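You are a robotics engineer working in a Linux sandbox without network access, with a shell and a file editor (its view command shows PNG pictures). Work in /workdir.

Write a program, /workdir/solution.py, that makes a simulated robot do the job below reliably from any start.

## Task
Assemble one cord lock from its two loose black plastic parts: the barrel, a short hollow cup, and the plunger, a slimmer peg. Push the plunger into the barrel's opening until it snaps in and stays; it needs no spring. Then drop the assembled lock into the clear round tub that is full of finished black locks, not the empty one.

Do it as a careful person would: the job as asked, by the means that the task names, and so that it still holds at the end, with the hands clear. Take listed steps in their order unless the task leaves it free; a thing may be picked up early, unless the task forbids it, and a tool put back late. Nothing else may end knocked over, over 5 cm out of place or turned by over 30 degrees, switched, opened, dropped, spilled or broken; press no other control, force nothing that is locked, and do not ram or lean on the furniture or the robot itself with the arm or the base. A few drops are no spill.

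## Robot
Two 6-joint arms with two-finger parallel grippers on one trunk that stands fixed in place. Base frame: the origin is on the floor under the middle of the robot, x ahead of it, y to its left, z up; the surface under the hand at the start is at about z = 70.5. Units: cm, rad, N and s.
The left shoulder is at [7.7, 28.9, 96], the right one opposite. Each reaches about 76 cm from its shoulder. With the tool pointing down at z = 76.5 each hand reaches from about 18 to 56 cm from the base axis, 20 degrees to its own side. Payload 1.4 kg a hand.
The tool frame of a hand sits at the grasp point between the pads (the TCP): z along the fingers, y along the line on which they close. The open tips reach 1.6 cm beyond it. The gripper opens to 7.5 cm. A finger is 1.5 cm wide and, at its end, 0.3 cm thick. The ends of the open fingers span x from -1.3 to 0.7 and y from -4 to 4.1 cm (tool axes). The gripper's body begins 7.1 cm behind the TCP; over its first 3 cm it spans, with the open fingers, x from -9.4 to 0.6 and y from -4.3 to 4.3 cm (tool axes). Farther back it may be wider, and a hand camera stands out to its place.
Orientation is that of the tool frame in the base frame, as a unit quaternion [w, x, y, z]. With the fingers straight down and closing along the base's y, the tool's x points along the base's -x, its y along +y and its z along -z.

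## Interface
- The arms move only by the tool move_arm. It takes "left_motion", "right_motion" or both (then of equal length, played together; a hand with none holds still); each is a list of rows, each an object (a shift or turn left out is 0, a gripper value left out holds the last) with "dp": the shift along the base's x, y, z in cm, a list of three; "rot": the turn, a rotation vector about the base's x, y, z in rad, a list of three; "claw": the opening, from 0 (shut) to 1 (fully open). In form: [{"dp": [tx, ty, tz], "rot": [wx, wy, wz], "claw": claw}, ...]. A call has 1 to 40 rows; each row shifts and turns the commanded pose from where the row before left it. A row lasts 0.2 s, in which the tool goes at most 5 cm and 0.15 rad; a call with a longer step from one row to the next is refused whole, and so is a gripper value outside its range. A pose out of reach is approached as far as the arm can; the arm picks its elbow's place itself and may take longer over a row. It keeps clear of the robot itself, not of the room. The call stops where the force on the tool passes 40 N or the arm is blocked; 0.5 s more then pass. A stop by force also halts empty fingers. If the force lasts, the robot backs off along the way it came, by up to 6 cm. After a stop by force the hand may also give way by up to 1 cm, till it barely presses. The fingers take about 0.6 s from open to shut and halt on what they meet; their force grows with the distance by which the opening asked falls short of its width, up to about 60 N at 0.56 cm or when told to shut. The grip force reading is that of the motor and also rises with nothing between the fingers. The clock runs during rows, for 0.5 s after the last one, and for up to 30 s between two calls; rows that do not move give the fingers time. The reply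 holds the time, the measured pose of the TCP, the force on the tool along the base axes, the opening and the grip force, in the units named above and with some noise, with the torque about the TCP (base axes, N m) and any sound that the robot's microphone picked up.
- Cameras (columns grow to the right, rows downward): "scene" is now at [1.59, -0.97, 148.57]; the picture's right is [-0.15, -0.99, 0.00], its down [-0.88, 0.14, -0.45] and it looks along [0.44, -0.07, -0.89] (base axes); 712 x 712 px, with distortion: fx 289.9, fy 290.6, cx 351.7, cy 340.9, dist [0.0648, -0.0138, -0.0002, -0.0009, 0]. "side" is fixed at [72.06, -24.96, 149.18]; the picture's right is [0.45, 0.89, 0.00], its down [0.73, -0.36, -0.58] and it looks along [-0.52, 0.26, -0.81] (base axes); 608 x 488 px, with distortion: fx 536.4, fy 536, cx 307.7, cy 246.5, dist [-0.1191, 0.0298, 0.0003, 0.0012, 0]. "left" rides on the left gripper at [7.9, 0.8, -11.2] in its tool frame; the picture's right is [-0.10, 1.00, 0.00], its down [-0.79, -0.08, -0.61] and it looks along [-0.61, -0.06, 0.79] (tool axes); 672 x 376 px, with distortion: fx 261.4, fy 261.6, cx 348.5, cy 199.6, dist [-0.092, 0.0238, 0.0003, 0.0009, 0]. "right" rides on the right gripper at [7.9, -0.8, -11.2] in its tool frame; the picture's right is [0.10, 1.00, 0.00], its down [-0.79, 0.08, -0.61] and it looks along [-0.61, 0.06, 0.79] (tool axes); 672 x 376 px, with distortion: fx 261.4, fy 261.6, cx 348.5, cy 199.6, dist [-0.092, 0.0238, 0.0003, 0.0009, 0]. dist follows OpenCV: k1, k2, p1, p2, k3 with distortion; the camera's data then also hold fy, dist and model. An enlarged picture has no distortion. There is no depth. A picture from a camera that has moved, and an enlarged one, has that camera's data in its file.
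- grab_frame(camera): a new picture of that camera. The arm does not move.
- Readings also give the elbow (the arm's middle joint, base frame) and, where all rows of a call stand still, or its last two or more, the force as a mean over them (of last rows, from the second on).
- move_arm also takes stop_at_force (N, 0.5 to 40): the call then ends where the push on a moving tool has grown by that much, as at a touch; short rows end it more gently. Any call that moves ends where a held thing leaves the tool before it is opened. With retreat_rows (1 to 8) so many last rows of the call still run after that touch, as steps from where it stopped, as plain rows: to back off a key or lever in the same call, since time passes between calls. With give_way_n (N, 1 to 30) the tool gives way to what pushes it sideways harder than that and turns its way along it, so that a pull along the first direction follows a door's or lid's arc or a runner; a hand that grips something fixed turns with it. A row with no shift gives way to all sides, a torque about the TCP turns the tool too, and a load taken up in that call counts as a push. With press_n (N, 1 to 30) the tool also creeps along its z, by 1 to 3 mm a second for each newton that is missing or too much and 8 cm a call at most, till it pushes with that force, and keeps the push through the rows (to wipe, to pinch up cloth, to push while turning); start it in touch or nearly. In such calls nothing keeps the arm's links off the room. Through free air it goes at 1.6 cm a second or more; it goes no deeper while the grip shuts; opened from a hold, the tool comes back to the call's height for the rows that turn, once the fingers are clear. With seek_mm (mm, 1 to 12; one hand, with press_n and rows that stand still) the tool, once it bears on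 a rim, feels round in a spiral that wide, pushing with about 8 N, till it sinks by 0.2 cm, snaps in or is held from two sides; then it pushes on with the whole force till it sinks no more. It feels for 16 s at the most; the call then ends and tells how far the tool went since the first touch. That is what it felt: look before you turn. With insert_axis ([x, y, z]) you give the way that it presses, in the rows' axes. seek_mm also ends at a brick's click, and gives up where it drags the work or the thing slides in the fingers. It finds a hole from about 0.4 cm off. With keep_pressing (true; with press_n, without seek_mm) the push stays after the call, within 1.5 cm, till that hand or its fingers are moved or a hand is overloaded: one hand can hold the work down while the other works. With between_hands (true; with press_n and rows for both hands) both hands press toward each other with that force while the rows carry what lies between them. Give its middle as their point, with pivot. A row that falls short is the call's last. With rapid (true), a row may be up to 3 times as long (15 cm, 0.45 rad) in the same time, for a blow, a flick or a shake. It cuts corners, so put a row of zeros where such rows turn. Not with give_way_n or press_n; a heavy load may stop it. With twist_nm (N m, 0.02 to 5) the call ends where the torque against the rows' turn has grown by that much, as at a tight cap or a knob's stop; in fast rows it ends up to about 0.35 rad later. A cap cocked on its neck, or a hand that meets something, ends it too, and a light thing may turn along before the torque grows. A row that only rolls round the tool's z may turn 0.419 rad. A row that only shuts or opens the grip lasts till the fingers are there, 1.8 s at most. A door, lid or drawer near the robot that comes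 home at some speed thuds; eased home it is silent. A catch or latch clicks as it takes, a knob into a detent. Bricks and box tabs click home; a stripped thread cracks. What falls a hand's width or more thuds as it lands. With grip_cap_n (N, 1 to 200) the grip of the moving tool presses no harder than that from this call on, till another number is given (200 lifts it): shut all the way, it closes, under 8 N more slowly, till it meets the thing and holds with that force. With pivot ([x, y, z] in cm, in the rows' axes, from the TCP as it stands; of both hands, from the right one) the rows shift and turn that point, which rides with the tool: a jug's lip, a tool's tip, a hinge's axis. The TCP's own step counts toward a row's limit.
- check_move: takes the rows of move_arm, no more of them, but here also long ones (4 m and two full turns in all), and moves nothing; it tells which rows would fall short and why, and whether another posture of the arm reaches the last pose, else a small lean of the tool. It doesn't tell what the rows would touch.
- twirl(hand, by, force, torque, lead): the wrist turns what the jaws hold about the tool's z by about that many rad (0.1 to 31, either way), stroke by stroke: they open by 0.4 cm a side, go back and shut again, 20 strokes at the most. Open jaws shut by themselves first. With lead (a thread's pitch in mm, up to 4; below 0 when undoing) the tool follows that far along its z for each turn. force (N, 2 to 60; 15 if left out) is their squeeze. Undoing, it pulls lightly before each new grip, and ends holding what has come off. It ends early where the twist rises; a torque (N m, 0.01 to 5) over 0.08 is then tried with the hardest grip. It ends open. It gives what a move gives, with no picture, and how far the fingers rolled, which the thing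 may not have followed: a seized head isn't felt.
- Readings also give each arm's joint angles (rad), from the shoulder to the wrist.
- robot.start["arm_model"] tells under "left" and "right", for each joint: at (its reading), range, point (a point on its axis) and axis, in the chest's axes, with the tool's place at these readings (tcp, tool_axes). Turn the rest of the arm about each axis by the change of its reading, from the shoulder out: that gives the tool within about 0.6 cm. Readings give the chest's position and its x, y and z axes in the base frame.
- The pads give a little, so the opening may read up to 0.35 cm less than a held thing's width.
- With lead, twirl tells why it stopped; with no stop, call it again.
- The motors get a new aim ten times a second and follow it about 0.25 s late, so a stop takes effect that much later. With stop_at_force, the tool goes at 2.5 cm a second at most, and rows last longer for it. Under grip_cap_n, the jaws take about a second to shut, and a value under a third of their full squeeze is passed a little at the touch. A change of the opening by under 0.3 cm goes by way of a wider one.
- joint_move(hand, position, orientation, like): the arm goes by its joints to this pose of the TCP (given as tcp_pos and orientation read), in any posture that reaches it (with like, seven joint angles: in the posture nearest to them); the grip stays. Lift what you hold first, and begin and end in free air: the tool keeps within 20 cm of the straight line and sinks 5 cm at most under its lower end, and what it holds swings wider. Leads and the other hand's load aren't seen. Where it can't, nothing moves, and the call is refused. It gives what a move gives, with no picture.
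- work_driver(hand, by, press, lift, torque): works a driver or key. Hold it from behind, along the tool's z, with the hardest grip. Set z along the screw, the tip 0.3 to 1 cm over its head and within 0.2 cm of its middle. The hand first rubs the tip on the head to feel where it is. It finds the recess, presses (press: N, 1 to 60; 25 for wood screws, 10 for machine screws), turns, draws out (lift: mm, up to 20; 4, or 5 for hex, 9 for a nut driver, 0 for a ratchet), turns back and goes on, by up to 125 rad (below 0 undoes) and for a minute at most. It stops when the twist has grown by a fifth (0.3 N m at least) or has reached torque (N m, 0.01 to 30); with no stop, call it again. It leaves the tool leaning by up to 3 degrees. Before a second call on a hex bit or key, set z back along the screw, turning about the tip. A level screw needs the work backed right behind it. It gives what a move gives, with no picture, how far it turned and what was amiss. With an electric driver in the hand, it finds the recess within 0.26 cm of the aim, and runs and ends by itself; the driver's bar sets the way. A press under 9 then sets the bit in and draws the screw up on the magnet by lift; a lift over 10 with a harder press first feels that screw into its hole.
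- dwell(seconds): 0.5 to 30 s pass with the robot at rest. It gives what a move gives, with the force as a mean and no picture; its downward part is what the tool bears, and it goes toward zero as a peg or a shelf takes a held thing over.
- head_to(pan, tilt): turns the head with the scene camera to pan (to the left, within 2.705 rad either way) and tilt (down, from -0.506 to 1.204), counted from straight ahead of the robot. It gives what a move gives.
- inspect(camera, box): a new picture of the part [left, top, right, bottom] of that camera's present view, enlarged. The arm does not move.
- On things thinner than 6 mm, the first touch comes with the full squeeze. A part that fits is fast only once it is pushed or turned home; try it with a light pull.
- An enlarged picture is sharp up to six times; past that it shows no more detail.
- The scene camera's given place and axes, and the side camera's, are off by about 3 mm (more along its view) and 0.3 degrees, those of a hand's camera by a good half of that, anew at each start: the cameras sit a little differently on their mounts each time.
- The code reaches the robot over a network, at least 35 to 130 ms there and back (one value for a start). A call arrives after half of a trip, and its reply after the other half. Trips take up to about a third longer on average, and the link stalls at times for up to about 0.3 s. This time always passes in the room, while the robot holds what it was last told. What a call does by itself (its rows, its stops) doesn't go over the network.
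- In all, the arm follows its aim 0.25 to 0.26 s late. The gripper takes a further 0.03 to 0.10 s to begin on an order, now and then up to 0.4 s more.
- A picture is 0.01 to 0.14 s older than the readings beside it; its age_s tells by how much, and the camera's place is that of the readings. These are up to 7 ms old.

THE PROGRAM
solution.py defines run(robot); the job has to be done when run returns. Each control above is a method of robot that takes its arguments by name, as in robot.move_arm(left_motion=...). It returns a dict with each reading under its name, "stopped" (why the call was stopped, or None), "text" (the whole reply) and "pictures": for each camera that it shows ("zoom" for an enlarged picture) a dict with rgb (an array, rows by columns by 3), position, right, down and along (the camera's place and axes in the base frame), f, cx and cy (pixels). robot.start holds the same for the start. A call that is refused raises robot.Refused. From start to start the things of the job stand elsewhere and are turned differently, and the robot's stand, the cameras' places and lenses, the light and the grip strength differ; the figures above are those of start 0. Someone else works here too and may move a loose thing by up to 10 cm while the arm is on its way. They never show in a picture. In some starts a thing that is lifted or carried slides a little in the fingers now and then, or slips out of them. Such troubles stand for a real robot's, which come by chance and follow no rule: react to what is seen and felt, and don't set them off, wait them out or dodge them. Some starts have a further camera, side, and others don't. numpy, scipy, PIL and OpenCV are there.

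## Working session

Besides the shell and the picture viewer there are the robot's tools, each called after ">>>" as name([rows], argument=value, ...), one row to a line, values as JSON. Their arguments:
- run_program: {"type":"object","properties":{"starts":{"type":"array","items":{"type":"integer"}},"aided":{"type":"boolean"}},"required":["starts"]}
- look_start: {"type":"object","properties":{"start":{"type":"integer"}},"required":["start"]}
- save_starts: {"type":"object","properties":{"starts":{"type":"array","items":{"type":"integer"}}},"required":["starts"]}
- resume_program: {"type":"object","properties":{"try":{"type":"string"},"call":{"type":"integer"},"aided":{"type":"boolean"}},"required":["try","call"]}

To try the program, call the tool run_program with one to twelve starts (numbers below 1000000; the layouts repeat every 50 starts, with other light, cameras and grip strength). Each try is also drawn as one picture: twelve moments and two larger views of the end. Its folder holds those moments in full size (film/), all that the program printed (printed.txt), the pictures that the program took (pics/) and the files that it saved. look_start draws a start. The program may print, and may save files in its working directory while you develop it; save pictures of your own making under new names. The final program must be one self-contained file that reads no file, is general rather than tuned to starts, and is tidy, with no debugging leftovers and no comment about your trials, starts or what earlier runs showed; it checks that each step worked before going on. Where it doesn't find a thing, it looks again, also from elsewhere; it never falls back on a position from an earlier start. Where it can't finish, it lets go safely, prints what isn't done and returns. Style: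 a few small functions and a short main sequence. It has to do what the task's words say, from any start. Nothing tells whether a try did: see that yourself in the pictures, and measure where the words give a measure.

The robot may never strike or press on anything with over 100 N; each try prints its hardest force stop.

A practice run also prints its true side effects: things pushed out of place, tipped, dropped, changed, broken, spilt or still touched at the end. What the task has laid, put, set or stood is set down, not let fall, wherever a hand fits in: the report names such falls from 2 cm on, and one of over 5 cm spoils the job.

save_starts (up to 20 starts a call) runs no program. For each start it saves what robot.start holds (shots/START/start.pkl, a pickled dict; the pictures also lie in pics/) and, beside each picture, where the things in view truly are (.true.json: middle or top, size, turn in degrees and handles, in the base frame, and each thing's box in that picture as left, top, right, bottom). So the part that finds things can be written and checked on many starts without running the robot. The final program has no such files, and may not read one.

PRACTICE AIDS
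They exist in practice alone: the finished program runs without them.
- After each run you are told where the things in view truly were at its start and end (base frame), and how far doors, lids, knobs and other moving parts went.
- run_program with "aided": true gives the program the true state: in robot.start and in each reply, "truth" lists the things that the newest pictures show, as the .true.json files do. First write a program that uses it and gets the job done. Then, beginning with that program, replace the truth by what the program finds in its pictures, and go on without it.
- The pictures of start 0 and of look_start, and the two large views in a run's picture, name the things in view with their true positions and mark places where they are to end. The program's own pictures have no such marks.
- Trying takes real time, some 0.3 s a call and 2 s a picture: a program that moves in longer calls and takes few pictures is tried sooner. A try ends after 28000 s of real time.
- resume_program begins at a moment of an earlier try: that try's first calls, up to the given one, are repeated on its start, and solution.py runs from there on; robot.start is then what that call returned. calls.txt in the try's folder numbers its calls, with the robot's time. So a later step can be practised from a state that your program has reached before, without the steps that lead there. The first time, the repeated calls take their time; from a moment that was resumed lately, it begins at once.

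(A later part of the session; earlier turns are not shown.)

```bash
cd /workdir && grep -v "^left\|^right\|^chest\|^head" runs/055_start4036/log.txt | cut -c1-170 | sed -n '14,50p'; grep "^left hand out" runs/055_start4036/log.txt | head -1; echo; grep -v "held\|^grip" runs/055_start4034/log.txt | cut -c1-130 | sed -n 12,34p; ls runs/055_start4036/*.jpg | tr '\n' ' ' | sed 's/runs.055_start4036.//g'
```

```text
grip miss [ 0.04 -0.08  0.02] calls 15
 m6 1.00 plunger [58.9   5.77 72.36] [ 2.7 -2.8 57.2] score 1.161 
 held [1.14 0.02 2.47] [-0.59 -0.   -0.81] width 0.91 h 1.05
 m7 0.18 plunger [59.33  5.1  75.63] [ 1.4 29.2 49.3] score 0.178 
 m8 0.25 plunger [59.9   5.35 75.32] [-27.3  12.1  48.9] score 0.250 
Trying again: the fingers are empty.
spot [43.8  20.85 71.25] core -1.57 flank -1.45 around -0.08
spot [54.   10.5  71.25] core -1.41 flank -0.53 around -0.13
 m9 1.00 plunger [54.5  10.63 69.41] [ 0.2 -1.6 57.3] score 1.138 margin 0.146
 m10 0.96 plunger [54.48 10.97 69.87] [ 1.1 -1.9 57.3] score 1.074 
 m11 0.95 plunger [54.46 10.89 69.95] [ 1.  -1.6 57.3] score 1.105 
grip miss [-0.12 -0.03 -1.14] calls 25
 m12 0.91 plunger [54.52 10.84 69.93] [ 0.9 -1.5 57.3] score 1.113 
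grip miss [-0.23 -0.02 -0.06] calls 31
 m13 0.93 plunger [54.51 10.8  69.97] [ 1.  -1.5 57.3] score 1.106 
grip miss [-0.03 -0.07  0.06] calls 33
Trying again: the fingers are empty.
spot [43.8  20.85 71.25] core -1.56 flank -1.45 around -0.08
 m14 0.98 barrel [44.09 20.9  69.33] [ 1.6 -1.9 57.2] score 1.086 margin 0.033
Trying again: no plunger is to be seen within reach.
spot [43.8  20.85 71.25] core -1.56 flank -1.45 around -0.08
 m15 0.94 barrel [44.12 20.69 69.46] [ 1.5 -1.4 57.3] score 1.056 margin 0.021
Trying again: no plunger is to be seen within reach.
spot [43.2  20.4  71.25] core -1.60 flank -1.41 around -0.29
spot [ 37.95 -12.15  71.25] core -1.43 flank -1.15 around -0.78
spot [ 55.8  -21.15  71.25] core -1.43 flank -1.32 around -0.99
 m16 0.00 score 0.000 
 m17 0.99 barrel [43.91 21.12 69.41] [ 2.2 -1.3 57.2] score 1.110 margin 0.053
Trying again: no plunger is to be seen within reach.
stop 0 29 [40.  -8.  90.5] [42.74  2.75 92.12] [0.58 0.98 0.   0.62 1.52 1.57 0.69] time_s: 144.4
rig
Trying again: the arm stopped: out of reach.
stop 0 5 [42.74  2.75 95.12] [42.67  2.83 92.41] [0.58 0.98 0.   0.6  1.54 1.57 0.69] time_s: 145.4
righ
spot [43.8  20.85 71.25] core -1.55 flank -1.45 around -0.08
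 m18 0.98 barrel [44.04 20.85 69.36] [ 2.  -2.  57.2] score 1.087 margin 0.031
Trying again: no plunger is to be seen within reach.
left hand out of reach, approached as far as the arm can: row 25 (row 25: joint 4 at its end (1 is at the shoulder); short by 2.7 cm and 0.035 rad)

lean 0.3
 m8 0.91 barrel [47.65 14.14 71.63] [-3.4  1.7 57.2] score 1.036 
 m9 0.97 plunger [48.96 14.18 74.18] [-17.8   6.7  54.1] score 1.123 
entry ahead 1.779 radial 0.168 side -0.467 calls 16 [ 1.4  -0.27  2.31]
 m10 0.95 barrel [47.62 14.19 71.64] [-3.5  1.7 57.2] score 1.063 
 m11 0.92 plunger [48.   14.22 73.32] [-15.9   6.5  54.7] score 1.112 
entry ahead 0.303 radial -0.132 side -0.151 calls 19 [ 1.41 -0.27  2.3 ]
 m12 0.93 barrel [47.72 14.24 71.69] [-3.8  1.9 57.1] score 1.063 
 m13 0.93 plunger [48.04 14.15 73.41] [-16.2   7.1  54.5] score 1.109 
entry ahead 0.363 radial -0.086 side -0.014 calls 30 [ 1.41 -0.27  2.29]
 m14 1.00 barrel [47.09 14.47 71.72] [-4.6  0.8 57.1] score 1.017 
depth 0.580 far -0.267 aside 0.005 share 1.00 angle 10.6 [ 0.04  0.01 -0.06]
 m16 1.00 barrel [46.25 14.7  71.25] [-4.2  1.2 57.1] score 0.994 
depth 0.391 far -0.189 aside 0.030 share 1.00 angle 1.5 [ 0.04  0.01 -0.06]
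 m18 0.00 score 0.000 
MISS 0.06
 m19 1.00 plunger [45.55 14.93 75.74] [-1.5 -0.1 57.3] score 1.107 
 m20 0.97 barrel [45.8  14.86 71.18] [-4.   1.6 57.1] score 1.071 
lean 0.3
 m21 0.97 barrel [45.25 15.19 71.68] [-3.8  2.  57.1] score 1.064 
 m22 0.99 plunger [46.14 14.68 73.65] [-18.9   7.9  53.5] score 1.122 
entry ahead 0.672 radial -0.545 side 0.187 calls 39 [ 1.39 -0.28  2.35]
 m23 0.98 barrel [45.11 15.23 71.74] [-4.4  1.5 57.1] score 1.060 
d001_m.jpg d002_m.jpg d003_m.jpg d004_m.jpg d005_m.jpg d006_m.jpg d007_m.jpg d008_m.jpg d009_m.jpg d010_m.jpg d011_m.jpg d012_m.jpg d013_m.jpg d014_m.jpg d015_m.jpg d016_m.jpg d017_m.jpg d018_m.jpg d019_m.jpg d020_m.jpg d021_m.jpg d022_m.jpg d023_m.jpg d024_m.jpg d025_m.jpg d026_m.jpg 
```

```bash
cd /workdir && wc -l main.py && cat mk.sh && sed -n 1,330p main.py
```

```text
962 main.py
#!/bin/sh
if [ "$1" = final ]; then grep -v '#dbg' main.py > solution.py; else cat main.py dbg2.py $1 > solution.py; fi
python3 -m py_compile solution.py
"""Assembles one cord lock and puts it into the tub of finished locks.

The head camera finds the things. The left hand's camera then measures each part by fitting its outline, and steers
the grip, the way into the bore and the check of the snap. Lengths are in cm, angles in rad, forces in N.
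"""
from collections import namedtuple
from contextlib import suppress

import cv2
import numpy as np
from scipy.ndimage import map_coordinates
from scipy.spatial.transform import Rotation

UP = np.array([0.0, 0.0, 1.0])
TABLE = 70.5
TUB_RADIUS, TUB_RIM, TUB_FILL = 6.8, 6.6, 4.2  # heights above the table
CELL = 0.15  # grid of the table's chart
LOOKOUTS = (None, None, (36, 15), (40, -8), (48, 10))  # whence to look after each vain search; None is the head
SWERVES = (0, 0, 0, -0.3, 0.3) * 3  # for each attempt, the hand's heading beside straight out from the shoulder

JOINTS = [0, 1, 3, 4, 5, 6]  # the joints that move
STIFFNESS = np.array([8000, 8000, 8000, 1050, 1000, 1000])  # N cm / rad
FINE = [1, 3, 4]  # shoulder, wrist pitch and wrist yaw make the small moves
CREEP, PLAY = 0.1, np.array([1.8, 0.6])  # their least step; the play that friction leaves to the first two
FINGERTIP = np.array([0.55, 0.0, 1.6])  # the fingers' corner on the camera's side, in tool axes
TILTS = (0.6, 0.65, 0.7, 0.75, 0.8, 0.85, 0.9, 0.95)  # outward tilts of the tool, for a view from the side
TILT_RANGE = (-0.66, 1.0)  # beyond it the gripper's body or its camera comes too near the table
TRUNK = 21.5  # the hand's camera stays ahead of this x
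LEAN = 0.3  # of the plunger while its edge goes into the bore
ROLL = 1.2  # of the tool over the tub, so that the lock lands on its round side

LENGTH = 1.5  # of either part
SEAT = 0.69  # how deep the plunger sits once it has snapped in
ENTERED = 0.42  # from this depth on it cannot be resting on the rim
GRIP_HEIGHT, LOWEST_GRIP = 1.03, 0.82  # of the fingers' corner above the plunger's tip; lower, it would meet the barrel
BY_THE_END, BY_THE_BALL = (-0.25, 0, -0.23), (-0.45, 0, -0.25)  # where a fallen part is held, from that corner
LYING = 1.47  # between a lying part's axis and the vertical

# The parts are bodies of revolution: convex solids given as (radius, height) pairs, and the slants in which they rest.
Shape = namedtuple("Shape", "name solids bore slants")
BALL = [(.527, 0), (.719, .193), (.831, .467), (.907, .74), (.856, .994), (.674, 1.328), (.507, LENGTH)]
SHAFT, HEAD = [(.38, 0), (.405, .03), (.405, 1.3)], [(.525, 1.24), (.546, 1.37), (.495, LENGTH)]
SEATED_BALL = [(radius, height + SEAT - LENGTH) for radius, height in BALL]
BARREL = Shape("barrel", [BALL], [(.459, LENGTH)], (0, 1.07, 1.4, 1.75))
PLUNGER = Shape("plunger", [SHAFT, HEAD], None, (0, LYING, np.pi))
LOCK = Shape("lock", [SEATED_BALL, SHAFT, HEAD], None, (0, 1.8))  # measured from the plunger's tip


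class Setback(Exception):
    """A step did not work out."""


class NotFound(Setback):
    """A thing was not seen."""


class BadGrip(Setback):
    """What the fingers hold has to be set down and gripped anew."""


# ---------------------------------------------------------------- geometry

def unit(v):
    return np.asarray(v, float) / np.linalg.norm(v)


def turn(vector):
    return cv2.Rodrigues(np.asarray(vector, float))[0]


def rotvec(matrix):
    return Rotation.from_matrix(matrix).as_rotvec()


def swing(a, b):
    """The shortest turn that takes direction a to direction b."""
    normal = np.cross(a, b) + [1e-12, 0, 0]
    return turn(unit(normal) * np.arctan2(np.linalg.norm(normal), np.dot(a, b)))


def heading(yaw):
    return np.array([np.cos(yaw), np.sin(yaw), 0.0])


def attitude(yaw, tilt):
    """Tool axes with the fingers tilted from straight down toward this heading, closing across it."""
    return turn([0, 0, yaw]) @ turn([0, -tilt, 0]) @ np.diag([-1.0, 1.0, -1.0])


def apart(a, b):
    return np.linalg.norm((a - b)[..., :2], axis=-1)


class Part(namedtuple("Part", "shape foot axis")):
    """A shape with the middle of its lower end and its direction."""

    def at(self, height):
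        return self.foot + height * self.axis

    def placed(self, origin, axes):
        return Part(self.shape, origin + axes @ self.foot, axes @ self.axis)

    def relative(self, origin, axes):
        return Part(self.shape, axes.T @ (self.foot - origin), axes.T @ self.axis)

    def points(self, profile):
        angles = np.linspace(0, 2 * np.pi, 40, endpoint=False)
        rings = [np.c_[r * np.cos(angles), r * np.sin(angles), np.full(40, h)] for r, h in profile]
        return self.foot + np.vstack(rings) @ swing(UP, self.axis).T

    def slant(self):
        return np.arccos(np.clip(self.axis[2], -1, 1))

    def lowest(self):
        return self.points(sum(self.shape.solids, []))[:, 2].min()


def resting(shape, spot):
    """The ways in which a part may stand or lie at a spot."""
    axes = [np.sin(slant) * heading(yaw) + np.cos(slant) * UP for slant in shape.slants
            for yaw in np.linspace(0, 2 * np.pi, 12 if 0 < slant < np.pi else 1, endpoint=False)]
    return [Part(shape, spot - np.mean(shape.solids[0], axis=0)[1] * axis, axis) for axis in axes]


# ---------------------------------------------------------------- pictures

class View:
    """A picture with its camera; `hidden` marks the pixels that are known to show something else."""

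    def __init__(self, picture):
        self.rgb = picture["rgb"]
        self.eye = np.array(picture["position"], float)
        self.axes = Rotation.from_matrix(np.transpose([picture[k] for k in ("right", "down", "along")])).as_matrix()
        self.f, self.centre = picture["f"], np.array([picture["cx"], picture["cy"]])
        self.dist = picture.get("dist", [0, 0])
        self.light = cv2.GaussianBlur(np.sqrt(self.rgb[..., 0] + np.float32(4)), (0, 0), 1.0)
        self.hidden = np.zeros(self.light.shape, np.uint8)

    def changed(self, **fields):
        other = View.__new__(View)
        other.__dict__.update(self.__dict__, **fields)
        return other

    def project(self, points):
        v = (points - self.eye) @ self.axes
        xy = v[..., :2] / v[..., 2:]
        r2 = (xy ** 2).sum(-1, keepdims=True)
        return xy * (1 + self.dist[0] * r2 + self.dist[1] * r2 ** 2) * self.f + self.centre

    def ray(self, uv):
        """The direction through a pixel of an enlarged picture, with depth 1."""
        return self.axes @ np.append((uv - self.centre) / self.f, 1.0)

    def depth(self, point):
        return (point - self.eye) @ self.axes[:, 2]

    def hull(self, points):
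        return points[cv2.convexHull(self.project(points).astype(np.float32), returnPoints=False)[:, 0]]

    def mask(self, solids):
        mask = np.zeros(self.light.shape, np.uint8)
        for points in solids:
            cv2.fillConvexPoly(mask, np.int32(self.project(self.hull(points)) * 16), 1, shift=4)
        return mask

    def silhouette(self, part):
        return self.mask([part.points(profile) for profile in part.shape.solids])

    def without(self, part):
        return self.changed(hidden=self.hidden | cv2.dilate(self.silhouette(part), np.ones((7, 7))))


def enlarge(robot, camera, lens, points, zoom):
    """A new picture of the camera's view round one or more points, enlarged as far as they all stay in it."""
    size, uv = np.array(lens.rgb.shape[1::-1]), lens.project(np.atleast_2d(points))
    half = size / 2 * np.clip((np.ptp(uv, axis=0) / size).max(), 1 / zoom, 1)
    middle = np.clip((uv.min(0) + uv.max(0)) / 2, half, size - half)
    box = np.r_[middle - half, middle + half].clip(0).tolist()
    return View(robot.inspect(camera=camera, box=box)["pictures"]["zoom"])


def peaks(score, least, spacing):
    """The places (row, column) where the score is highest, in falling order."""
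    score = score.copy()
    while score.max() > least:
        row, column = np.unravel_index(score.argmax(), score.shape)
        yield row, column
        cv2.circle(score, (column, row), int(spacing), -1, -1)


# ---------------------------------------------------------------- measuring a part by its outline

def outline(view, points):
    """Evenly spaced points of a convex solid's outline, with their outward normals in the picture."""
    points = view.hull(points)
    points = np.vstack([points, points[:1]])
    sides = np.diff(view.project(points), axis=0)
    lengths = np.linalg.norm(sides, axis=1)
    ends = np.r_[0, np.cumsum(lengths)]
    along = np.arange(0, ends[-1], 2.5)
    k = np.searchsorted(ends, along, side="right") - 1
    share = ((along - ends[k]) / lengths[k])[:, None]
    return points[k] * (1 - share) + points[k + 1] * share, np.c_[sides[k, 1], -sides[k, 0]] / lengths[k, None]


def edges(view, uv, normals, reach):
    """Where along each normal the picture brightens most, and how strongly."""
    steps = np.arange(-reach - 0.5, reach + 0.6, 0.5)
    spots = uv[:, None] + steps[:, None] * normals[:, None]
    values = map_coordinates(view.light, [spots[..., 1], spots[..., 0]], order=1, mode="nearest")
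    rise, steps = values[:, 2:] - values[:, :-2], steps[1:-1]
    k = np.argmax(rise * (1 - 0.5 * (steps / reach) ** 2), axis=1).clip(1, len(steps) - 2)
    a, b, c = (rise[np.arange(len(k)), k + d] for d in (-1, 0, 1))
    return steps[k] + 0.5 * np.clip(0.5 * (a - c) / np.minimum(a - 2 * b + c, -1e-6), -1, 1), b


def misfit(view, part, reach, with_bore):
    """For the visible points of the outline: how they shift with the part, how far off the edges lie, which count."""
    inside = cv2.erode(view.silhouette(part), np.ones((5, 5)))
    contours = [(solid, 0.3, view.hidden | inside) for solid in part.shape.solids]
    if with_bore and part.shape.bore and part.axis @ unit(view.eye - part.foot) > 0.15:
        contours.append((part.shape.bore, 0.08, view.hidden))
    results = []
    for profile, least, hidden in contours:
        points, normals = outline(view, part.points(profile))
        uv = view.project(points)
        seen = map_coordinates(hidden, uv.T[::-1], order=0, cval=1) == 0
        if profile in (BALL, SEATED_BALL) or (profile is not part.shape.bore and abs(part.axis[2]) < 0.3):
            seen &= points[:, 2] > part.at(np.mean(profile, axis=0)[1])[2] - 0.1  # an underside is lost in mirroring and shadow
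        points, normals, uv = points[seen], normals[seen], uv[seen]
        miss, strength = edges(view, uv, normals, reach)
        nudges = [*np.eye(3)] + [np.cross(d, points - part.foot) for d in np.eye(3)]
        slopes = [((view.project(points + 0.01 * d) - uv) * normals).sum(1) * 100 for d in nudges]
        results.append((np.transpose(slopes), miss, strength > least))
    return [np.concatenate(column) for column in zip(*results)]


def fit(view, guess, sway=0.1):
    """Fits a part's outline to the picture's edges: (share of the outline that was found, part)."""
    part, prior = guess, np.diag([2, 2, 2, 4 / sway, 4 / sway, 1 / sway])
    for scale in (1, 1, .7, .5, .35, .25, .2, .15, .15):
        reach = max(2.0, 0.2 * scale * view.f / view.depth(part.foot))
        slopes, miss, clear = misfit(view, part, reach, with_bore=scale < 1)
        pull = prior @ np.r_[guess.foot - part.foot, np.cross(part.axis, guess.axis)]
        change = np.zeros(6)
        for _ in range(5):
            weight = clear / (1 + ((miss - slopes @ change) / (0.4 + 3 * scale ** 2)) ** 2)
            change = np.linalg.solve(slopes.T * weight @ slopes + prior ** 2, slopes.T * weight @ miss + prior @ pull)
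        part = Part(part.shape, part.foot + change[:3].clip(-1, 1), turn(change[3:]) @ part.axis)
    return np.sum(clear & (np.abs(miss) < 1.6)) / max(len(miss), 40), part


def matches(view, guess, slack):
    """Slides a part's silhouette over the picture, by up to slack: the parts at the places that are darkest for it."""
    depth, uv = view.depth(guess.foot), view.project(guess.foot)
    if depth < 5 or np.abs(uv - view.centre).max() > 3 * view.f:
        return
    shrink = min(1.0, 24 * depth / view.f)
    light = np.log(np.where(view.hidden, np.median(view.light), view.light))
    light = cv2.resize(light, None, fx=shrink, fy=shrink, interpolation=cv2.INTER_AREA)
    stamp = view.changed(f=view.f * shrink, centre=(view.centre - uv) * shrink + 70, light=np.zeros((141, 141)))
    inside = stamp.silhouette(guess)
    ring = cv2.dilate(inside, np.ones((7, 7))) - inside
    score = cv2.filter2D(light, -1, np.float32(ring / ring.sum() - inside / inside.sum()))
    rows, columns = np.indices(score.shape)
    pixels = stamp.f / depth
    score[np.hypot(columns - uv[0] * shrink, rows - uv[1] * shrink) > slack * pixels] = 0
    for row, column in peaks(score, max(0.06, 0.5 * score.max()), pixels):
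        yield guess._replace(foot=view.eye + depth * view.ray((np.array([column, row]) + 0.5) / shrink - 0.5))


def likeness(view, part):
    """How well the picture's darkness agrees with a part's black body and its still blacker bore."""
    model = view.silhouette(part)
    near = cv2.dilate(model, np.ones((int(1.6 * view.f / view.depth(part.foot)),) * 2)) > view.hidden
    if part.shape.bore and part.axis @ (view.eye - part.at(LENGTH)) > 0:
        model = model + view.mask([part.points(part.shape.bore)])
    return -np.corrcoef(model[near], np.log(np.minimum(view.light[near], np.median(view.light))))[0, 1]


def measure(view, guesses, slack):
    """The part that fits the picture best, from one or more guesses of how it stands; None if none fits."""
    fits = [fit(view, start) for guess in guesses for start in matches(view, guess, slack)]
    scores = [(likeness(view, part) + 0.15 * share + 0.06 * part.axis[2], part) for share, part in fits if share > 0.7]
    note(view, fits, scores)  #dbg
    return max([(0.7, None)] + scores, key=lambda score: score[0])[1]


# ---------------------------------------------------------------- finding things on the table

def chart(view, height):
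    """The picture spread out on a level plane above the table: (places, colours, where they are known)."""
    x, y = np.meshgrid(np.arange(18, 84, CELL), np.arange(-42, 44, CELL), indexing="ij")
    places = np.dstack([x, y, np.full_like(x, TABLE + height)])
    layers = cv2.remap(np.float32(np.dstack([view.rgb, 1 - view.hidden])), np.float32(view.project(places)), None, cv2.INTER_LINEAR)
    return places, layers[..., :3], (layers[..., 3] > 0.9) & (view.depth(places) > 0)


def ring_mean(image, inner, outer, sector=None):
    n = int(outer / CELL) + 1
    x, y = np.mgrid[-n:n + 1, -n:n + 1] * CELL
    kernel = (np.hypot(x, y) >= inner) & (np.hypot(x, y) <= outer)
    if sector is not None:
        kernel &= np.arctan2(y, x) // (np.pi / 4) % 8 == sector
    return cv2.filter2D(image, -1, np.float32(kernel / kernel.sum()))


def room_in(mask):
    """How far each place of the chart lies inside a mask."""
    return cv2.distanceTransform(np.pad(np.uint8(mask), 1), cv2.DIST_L2, 5)[1:-1, 1:-1] * CELL


def find_tubs(view):
    """The middles of the clear tubs' rims: (all of them, those with black contents)."""
    places, colours, known = chart(view, TUB_RIM)
    pale = np.uint8(np.clip(150 * colours[..., 2] / (colours[..., 0] + 8), 0, 255))
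    ridge = np.clip((np.float32(pale) - cv2.medianBlur(pale, 13)) / 9, -1, 1) * known
    rims = list(peaks(ring_mean(ridge, TUB_RADIUS - 0.15, TUB_RADIUS + 0.15), 0.42, 10 / CELL))
    dark = known & (ring_mean(colours[..., 0], 0, 3) < 0.45 * np.median(colours[known, 0]))
    return [places[at] for at in rims], [places[at] for at in rims if dark[at]]


def find_wood(colours, known):
    """Masks of the bare wood and of the whole table."""
    red, green, blue = cv2.split(colours)
    yellow = cv2.blur((green - blue) / (red + 8), (5, 5))
    wood = cv2.morphologyEx(np.uint8(yellow > 0.7 * np.median(yellow[known])), cv2.MORPH_OPEN, np.ones((9, 9)))
    contour = max(cv2.findContours(wood, cv2.RETR_EXTERNAL, cv2.CHAIN_APPROX_SIMPLE)[0], key=cv2.contourArea)
    return wood, cv2.fillConvexPoly(np.zeros_like(wood), cv2.convexHull(contour), 1)
```

```bash
cd /workdir && sed -n 330,680p main.py
```

```text
def find_spots(view, tubs, shoulder):
    """The small black things on the table, the plainest first: (those as wide as a barrel, the slimmer ones)."""
    places, colours, known = chart(view, LENGTH / 2)
    table = (room_in(find_wood(colours, known)[1] & known) > 1.8) & (apart(places, shoulder) < 76)
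    light = np.log(np.maximum(colours[..., 0] / np.median(colours[known, 0]), 0.2))
    core, flank = ring_mean(light, 0, 0.4), ring_mean(light, 0.55, 0.85)
    around = np.sort([ring_mean(light, 1.4, 2.0, sector) for sector in range(8)], axis=0)[1]
    wide, slim = [], []
    for at in peaks((around - (2 * core + flank) / 3) * table, 0.3, 1.5 / CELL):
        if all(apart(places[at], tub) > TUB_RADIUS for tub in tubs) and core[at] < -1.15:
            (wide if flank[at] - core[at] < 0.3 * (around[at] - core[at]) else slim).append(places[at])
            print("spot", places[at], "core %.2f flank %.2f around %.2f" % (core[at], flank[at], around[at]))  #dbg
    return wide, slim


def find_bare_place(view, shoulder):
    """The place in front of the shoulder that has the most bare table round it."""
    places, colours, known = chart(view, 0)
    handy = (np.abs(apart(places, shoulder) - 38) < 5) & (np.abs(places[..., 1] - shoulder[1]) < 6)
    return places[handy][room_in(find_wood(colours, known)[0] & known)[handy].argmax()]


def overview(robot):
    lens = View(robot.grab_frame(camera="scene")["pictures"]["scene"])
    return enlarge(robot, "scene", lens, np.array([48.0, 2.0, TABLE]), 800 / lens.f)


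class Scene:
    """What was last seen on the table; `height` is the table's height by the arm's own readings."""

    def __init__(self):
        self.tubs, self.full, self.wide, self.slim = [], [], [], []
        self.bare, self.height = None, TABLE


# ---------------------------------------------------------------- the arm

class Arm:
    """One arm with its model and its camera.

    `aim` is its commanded pose and `lag` how far it comes to rest from that. `skew` is the turn that makes up for the
    error of its readings, `held` the part in its fingers (in tool axes), `locked` whether the parts have snapped together.
    """

    def __init__(self, robot, side):
        self.robot, self.side, self.reply = robot, side, robot.start
        model, chest = robot.start["arm_model"][side], np.array(robot.start["chest position"])
        self.zero, self.range = np.array(model["at"])[JOINTS], np.array(model["range"])[JOINTS]
        self.pivots = np.array(model["point"])[JOINTS] + chest
        self.hinges = [unit(model["axis"][j]) for j in JOINTS]
        self.rest = model["tcp"] + chest, Rotation.from_matrix(np.transpose(model["tool_axes"])).as_matrix()
        self.aim = tcp, axes = self.pose()
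        self.lens = View(robot.start["pictures"][side])
        self.mount = axes.T @ (self.lens.eye - tcp), axes.T @ self.lens.axes
        self.shoulder, self.tip, self.skew, self.lag = self.pivots[0], FINGERTIP, np.eye(3), 0.4 * UP
        self.held, self.locked, self.swerve = None, False, 0

    def read(self, name):
        return np.array(self.reply[f"{self.side}_{name}"])

    def pose(self):
        return self.read("tcp_pos"), Rotation.from_quat(np.roll(self.read("orientation"), -1)).as_matrix()

    def bearing(self, point):
        return np.arctan2(*(point - self.shoulder)[1::-1])

    def forward(self, angles):
        """The tool's place, axes and Jacobian at these joint angles."""
        rot, shift, pivots, hinges = np.eye(3), np.zeros(3), [], []
        for pivot, hinge, angle in zip(self.pivots, self.hinges, angles - self.zero):
            pivots.append(rot @ pivot + shift)
            hinges.append(rot @ hinge)
            rot = rot @ turn(hinge * angle)
            shift = pivots[-1] - rot @ pivot
        tcp = rot @ self.rest[0] + shift
        return tcp, rot @ self.rest[1], np.vstack([np.cross(hinges, tcp - pivots).T, np.transpose(hinges)])

    def solve(self, tcp, axes, margin=0.0):
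        """The joint angles for a pose, or None if it is out of reach."""
        angles = self.zero
        for _ in range(40):
            at, rot, jacobian = self.forward(angles)
            error = np.r_[tcp - at, 20 * rotvec(axes @ rot.T)]
            if np.linalg.norm(error) < 1e-3:
                return angles
            jacobian[3:] *= 20
            step = np.linalg.solve(jacobian.T @ jacobian + 0.05 * np.eye(6), jacobian.T @ error)
            angles = angles + step * min(1, 0.4 / np.abs(step).max())
            angles = np.clip(angles, self.range[:, 0] + margin, self.range[:, 1] - margin)
        return None

    def move(self, *poses, claw=None, step=3.0, wait=1):
        """Sends the tool along straight lines through the poses (place, axes)."""
        rows = []
        for tcp, axes in poses:
            shift, spin = tcp - self.aim[0], rotvec(axes @ self.aim[1].T)
            count = int(max(np.linalg.norm(shift) / step, np.linalg.norm(spin) / min(0.12, 0.2 * step))) + 1
            rows += [{"dp": (shift / count).tolist(), "rot": (spin / count).tolist()} for _ in range(count)]
            self.aim = tcp, axes
        rows += [{"dp": [0, 0, 0]} for _ in range(wait)]
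        if claw is not None:
            rows[0]["claw"] = claw
        for first in range(0, len(rows), 40):
            self.reply = self.robot.move_arm(**{f"{self.side}_motion": rows[first:first + 40]})
            CALLS[0] += 1  #dbg
            heard = self.reply.get("heard") or ""
            self.locked = (self.locked or "snap" in heard) and "pop" not in heard
            if heard: print("HEARD" if heard != "snap" else "heard", heard, self.reply["time_s"])  #dbg
            if self.reply["stopped"] or "out of reach" in self.reply["text"]:
                print("stop", first, len(rows), self.aim[0], self.pose()[0], self.read("joint angles"), self.reply["text"][:500])  #dbg
                self.aim = self.pose()
                raise Setback(f"the arm stopped: {self.reply['stopped'] or 'out of reach'}")
        if self.held and self.read("gripper_width") < 0.4:
            self.held = None
            raise Setback("the fingers are empty")

    def rise(self, height, **options):
        tcp, axes = self.aim
        self.move((np.r_[tcp[:2], self.pose()[0][2] + height], axes), **options)

    def lower(self, tcp, axes):
        """Comes down on a pose from above, so that the joints' friction leaves the same lag as the time before."""
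        self.move((tcp - self.lag + 2.5 * UP, axes), (tcp - self.lag + 2.2 * UP, axes), step=1.5, wait=0)
        self.move((tcp - self.lag, axes), step=0.7)
        self.lag = self.lag + 0.8 * (self.pose()[0] - tcp)

    def angles(self, pose=None):
        """The joint angles of a pose, or of the commanded one."""
        angles = self.solve(*(pose or self.aim))
        if angles is None:
            raise Setback("the hand is at the end of its reach")
        return angles

    def strokes(self, point):
        """How a point in tool axes moves for each rad that the shoulder, the wrist's pitch or its yaw turns alone."""
        _, axes, jacobian = self.forward(self.angles())
        return (jacobian[:3] + np.cross(jacobian[3:].T, axes @ point).T)[:, FINE]

    def nudge(self, point, shift, tolerance):
        """Shifts a point in tool axes a little. Shoulder and pitch creep on until they have done their shares."""
        strokes = self.strokes(point)
        levers = np.linalg.norm(strokes, axis=0)
        angles, start = self.angles(), self.pose()[0]
        wanted = np.linalg.solve(strokes / levers, shift)
        steps, spent = np.array([0, 0, 0.7 * abs(wanted[2])]), np.zeros(3)
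        while True:
            done = np.linalg.solve(self.strokes(np.zeros(3)), self.pose()[0] - start) * levers
            left = (np.sign(wanted) * (wanted - done))[:2]
            steps[:2] = np.maximum(0.5 * left, CREEP) * (left > tolerance) * ((spent - np.abs(wanted))[:2] < PLAY)
            if not steps.any():
                return
            angles[FINE] += np.sign(wanted) * steps / levers
            self.move(self.forward(angles)[:2], step=0.4, wait=0)
            steps, spent = np.zeros(3), spent + steps

    def look(self, points, zoom):
        """An enlarged picture round some points, with the tool's pose and with the fingers marked as hidden."""
        tcp, axes = self.pose()
        lens = self.lens.changed(eye=tcp + axes @ self.mount[0], axes=axes @ self.mount[1])
        view = enlarge(self.robot, self.side, lens, points, zoom)
        axes = view.axes @ self.mount[1].T
        view.tool = view.eye - axes @ self.mount[0], axes
        gap = self.read("gripper_width") / 2
        finger = np.array([[x, gap + y, z] for x, y, z in [
            (.05, -.1, .12), (.05, .45, .12), (-1.3, -.1, .12), (-1.3, .45, .12),
            (.1, -.1, -6), (.1, 2.2, -6), (-6, -.1, -6), (-6, 2.2, -6)]])
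        view.hidden = view.mask([view.tool[0] + (self.tip + finger * [1, side, 1]) @ axes.T for side in (1, -1)])
        return view


def fingertip_ray(view, corner):
    """The direction in which the camera sees the end of the finger that should lie at this corner."""
    left, top = np.int32(view.project(corner)) - [40, 30]
    patch = view.light[top:top + 70, left:left + 80]
    dark = patch < (np.percentile(patch, 3) + np.percentile(patch, 70)) / 2
    labels = cv2.connectedComponents(dark.astype(np.uint8))[1]
    finger = labels == np.bincount(labels[-1], dark[-1]).argmax()
    end = np.flatnonzero(finger.any(1))[0]
    return unit(view.ray(np.array([left + np.nonzero(finger[end:end + 7])[1].mean(), top + end - 0.5])))


def find_fingertips(arm):
    """Measures, over bare table, where the open fingers' corners lie as the hand's camera sees them."""
    for place in ([36, 38], [42, 44], [38, 30]):
        arm.move((np.r_[place, TABLE + 16], attitude(0, 0.2)), claw=1.0, step=4, wait=2)
        view = arm.look(arm.pose()[0] + arm.pose()[1] @ FINGERTIP, 3.5)
        tcp, axes = view.tool
        rows, sides = [], []
        for side in (1, -1):
            corner = tcp + axes @ (FINGERTIP + [0, side * (arm.read("gripper_width") / 2 + 0.16), 0])
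            ray = fingertip_ray(view, corner)
            rows.extend(np.eye(3) - np.outer(ray, ray))
            sides.extend(rows[-3:] @ (view.eye - corner))
        shift = np.linalg.lstsq(rows, sides, rcond=None)[0]
        print("tip", axes.T @ shift, np.abs(rows @ shift - sides).max())  #dbg
        if np.linalg.norm(shift) < 0.55 and np.abs(rows @ shift - sides).max() < 0.03:
            arm.tip = FINGERTIP + axes.T @ shift
            return


# ---------------------------------------------------------------- getting about

def stance(arm, spot, tubs, choices, roll=0):
    """Tool axes for the first (heading, tilt) in which the hand can work at a spot, clear of tubs and trunk; or None."""
    for yaw, tilt in choices:
        axes, ahead = attitude(yaw, tilt) @ arm.skew @ turn([0, 0, roll]), heading(yaw)
        places = spot - axes @ arm.tip + [0.9 * ahead, -ahead, 3.5 * UP - 4 * axes[:, 2], 8 * UP]
        clear = all(apart(tub, spot - back * ahead) > TUB_RADIUS + 3.5 for tub in tubs for back in (8, 12, 16))
        clear = clear and (places + axes @ arm.mount[0])[:, 0].min() > TRUNK
        if clear and all(arm.solve(place, axes, margin=0.08) is not None for place in places):
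            return axes
    return None


def facing(arm, spot, tubs, tilts, roll=0):
    """A stance with the first of these tilts that will do, and as near the arm's favoured swerve as may be."""
    swerves = sorted((0, .3, -.3, .6, -.6, .9, -.9), key=lambda swerve: abs(swerve - arm.swerve))
    return stance(arm, spot, tubs, [(arm.bearing(spot) + swerve, tilt) for tilt in tilts for swerve in swerves], roll)


def travel(arm, tcp, axes, tubs, **options):
    """Goes to a pose on a way that curves round the shoulder and passes over the tubs in between."""
    here, rot = arm.aim[0] - arm.shoulder, arm.aim[1]
    sweep = (arm.bearing(tcp) - arm.bearing(arm.aim[0])) * UP
    shift, spin = turn(-sweep) @ (tcp - arm.shoulder) - here, rotvec(turn(-sweep) @ axes @ rot.T)
    way = [(arm.shoulder + turn(k * sweep) @ (here + k * shift), turn(k * sweep) @ turn(k * spin) @ rot)
           for k in np.linspace(0, 1, 7)]
    hand = [place - back * tool[:, 2] for place, tool in way for back in (0, 8, 16)]
    if any(apart(point, tub) < TUB_RADIUS + 5 for point in hand for tub in tubs):
        way = [(np.maximum(place, [-np.inf, -np.inf, TABLE + TUB_RIM + 6.5]), tool) for place, tool in way]
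    arm.move(*[pose for pose in way if arm.solve(*pose) is not None], (tcp, axes), **options)


def park(arm, scene):
    """Takes the hand out of the head camera's view; with a part in it, it stays low over bare table."""
    if arm.held:
        axes = attitude(0, TILTS[0])
        travel(arm, scene.bare + 5 * UP - axes @ arm.tip, axes, scene.tubs)
    else:
        side = np.sign(arm.shoulder[1])
        travel(arm, np.array([22, 50 * side, TABLE + 28]), attitude(0.9 * side, 0.1), scene.tubs, step=4)


def survey(arm, scene, lookout=None):
    """Finds the tubs and the loose parts with the head camera, or else with the hand's camera from a lookout."""
    park(arm, scene)
    view = overview(arm.robot)
    scene.tubs, scene.full = find_tubs(view)
    if not arm.held:
        scene.bare = find_bare_place(view, arm.shoulder)
    if lookout:
        travel(arm, np.r_[lookout, TABLE + 20], attitude(0, 0), scene.tubs)
        view = arm.look(np.r_[lookout, TABLE], zoom=1)
        view = view.without(arm.held.placed(*view.tool)) if arm.held else view
        scene.full = scene.full or find_tubs(view)[1]
    scene.wide, scene.slim = find_spots(view, scene.tubs, arm.shoulder)


def glimpse(arm, guesses):
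    """Searches the hand camera's wider view for a part; None if it is not there."""
    view = arm.look(guesses[0].at(LENGTH / 2), zoom=3)
    view = view.without(arm.held.placed(*view.tool)) if arm.held else view
    keep(view, guesses)  #dbg
    farther = [guess._replace(foot=guess.foot + 2.5 * unit(guess.foot - view.eye)) for guess in guesses]
    return measure(view, guesses + farther, slack=3.5)


def find_part(arm, scene, shapes, spots, tilts):
    """Takes the hand to one spot after another until what its camera sees there is most like one of these shapes."""
    for spot in spots[:3]:
        axes = facing(arm, spot, scene.tubs, tilts)
        if axes is None:
            continue
        hover = spot + (3.5 if arm.held else 2) * UP - axes @ (arm.tip + [0, 0, 4])
        travel(arm, hover, axes, scene.tubs, claw=None if arm.held else 1.0)
        part = glimpse(arm, [guess for shape in (BARREL, PLUNGER, LOCK) for guess in resting(shape, spot)])
        if part and part.shape in shapes and abs(part.lowest() - TABLE) < 2.5:
            scene.height = part.lowest()
            return part
    raise NotFound(f"no {shapes[0].name} is to be seen within reach")


# ---------------------------------------------------------------- gripping and letting go

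def grip(arm, scene, part, axes, height, inset=(0, 0, 0)):
    """Grips a part and lifts it. Its axis, at this height, comes to lie by inset from the fingers' corner."""
    if axes is None:
        raise Setback(f"the {part.shape.name} is out of reach")
    point = arm.tip + inset
    travel(arm, part.at(height) + 3.5 * UP - axes @ point, axes, [], claw=0.5 if part.shape is LOCK else 0.33)
    part = glimpse(arm, [part])
    if part:
        arm.lower(part.at(height) + 1.2 * UP - axes @ point, axes)
    for _ in range(25):
        view = part and arm.look(part.at(LENGTH / 2), zoom=5.5)
        part = part and measure(view, [part], slack=1.2)
        if part is None:
            raise Setback("the part has gone from under the fingers")
        miss = part.at(height) - view.tool[0] - view.tool[1] @ point
        print("grip miss", miss, "calls", CALLS[0])  #dbg
        if np.hypot(*miss[:2]) < 0.13 and abs(miss[2]) < 0.1:
            arm.held, scene.height = part.relative(*view.tool), part.lowest()
            arm.move(claw=0, wait=6)
            arm.rise(3.5, step=1)
            return
        arm.nudge(point, miss, np.array([0.06, 0.06]))
    raise Setback("the fingers do not come to rest at the part")


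def check_grip(arm, view=None):
    """Measures anew how the plunger sits in the fingers."""
    view = view or arm.look(arm.held.placed(*arm.pose()).at(LENGTH / 2), zoom=5.5)
    plunger = arm.held.placed(*view.tool)
    axes = [turn(angle * view.tool[1][:, 1]) @ plunger.axis for angle in (-0.6, -0.3, 0.3, 0.6)]
    turned = [Part(PLUNGER, plunger.at(1.3) - 1.3 * axis, axis) for axis in axes]
    plunger = measure(view, [plunger], slack=0.8) or measure(view, turned, slack=0.8)
    if plunger is None or plunger.shape is not PLUNGER:
        raise BadGrip("the plunger is not where it should be in the fingers")
    arm.held = plunger.relative(*view.tool)
    print(" held", arm.held.foot, arm.held.axis, "width", arm.read("gripper_width"), "h %.2f" % ((arm.tip - arm.held.foot) @ arm.held.axis))  #dbg
    if (arm.tip - arm.held.foot) @ arm.held.axis < LOWEST_GRIP:
        raise BadGrip("the plunger sits too deep in the fingers")


def upright_tilt(arm):
    """The tool's tilt at which the held part is upright."""
    return np.arctan2(-arm.held.axis[0], -arm.held.axis[2])


def touch_down(arm):
    """Lowers the hand until the table stops it, and takes the push off again."""
    heights = []
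    while len(heights) < 8 or heights[-5] - heights[-1] > 0.2:
        if len(heights) > 30:
            raise Setback("there is no table under the hand")
        arm.move((arm.aim[0] - 0.25 * UP, arm.aim[1]), wait=0)
        heights.append(arm.pose()[0][2])
    print("touch", np.round(heights, 2), arm.aim[0])  #dbg
    arm.move((arm.aim[0] + 0.7 * UP, arm.aim[1]))


def let_go(arm):
    """Opens the fingers a little, draws them back, and then opens them all the way."""
    arm.held = None
    arm.move(claw=arm.read("gripper_width") / 7.5 + 0.25, wait=5)
    arm.move((arm.aim[0] - 3.5 * arm.aim[1][:, 2] + 2 * UP, arm.aim[1]), step=1)
    arm.move(claw=1.0, wait=4)
```

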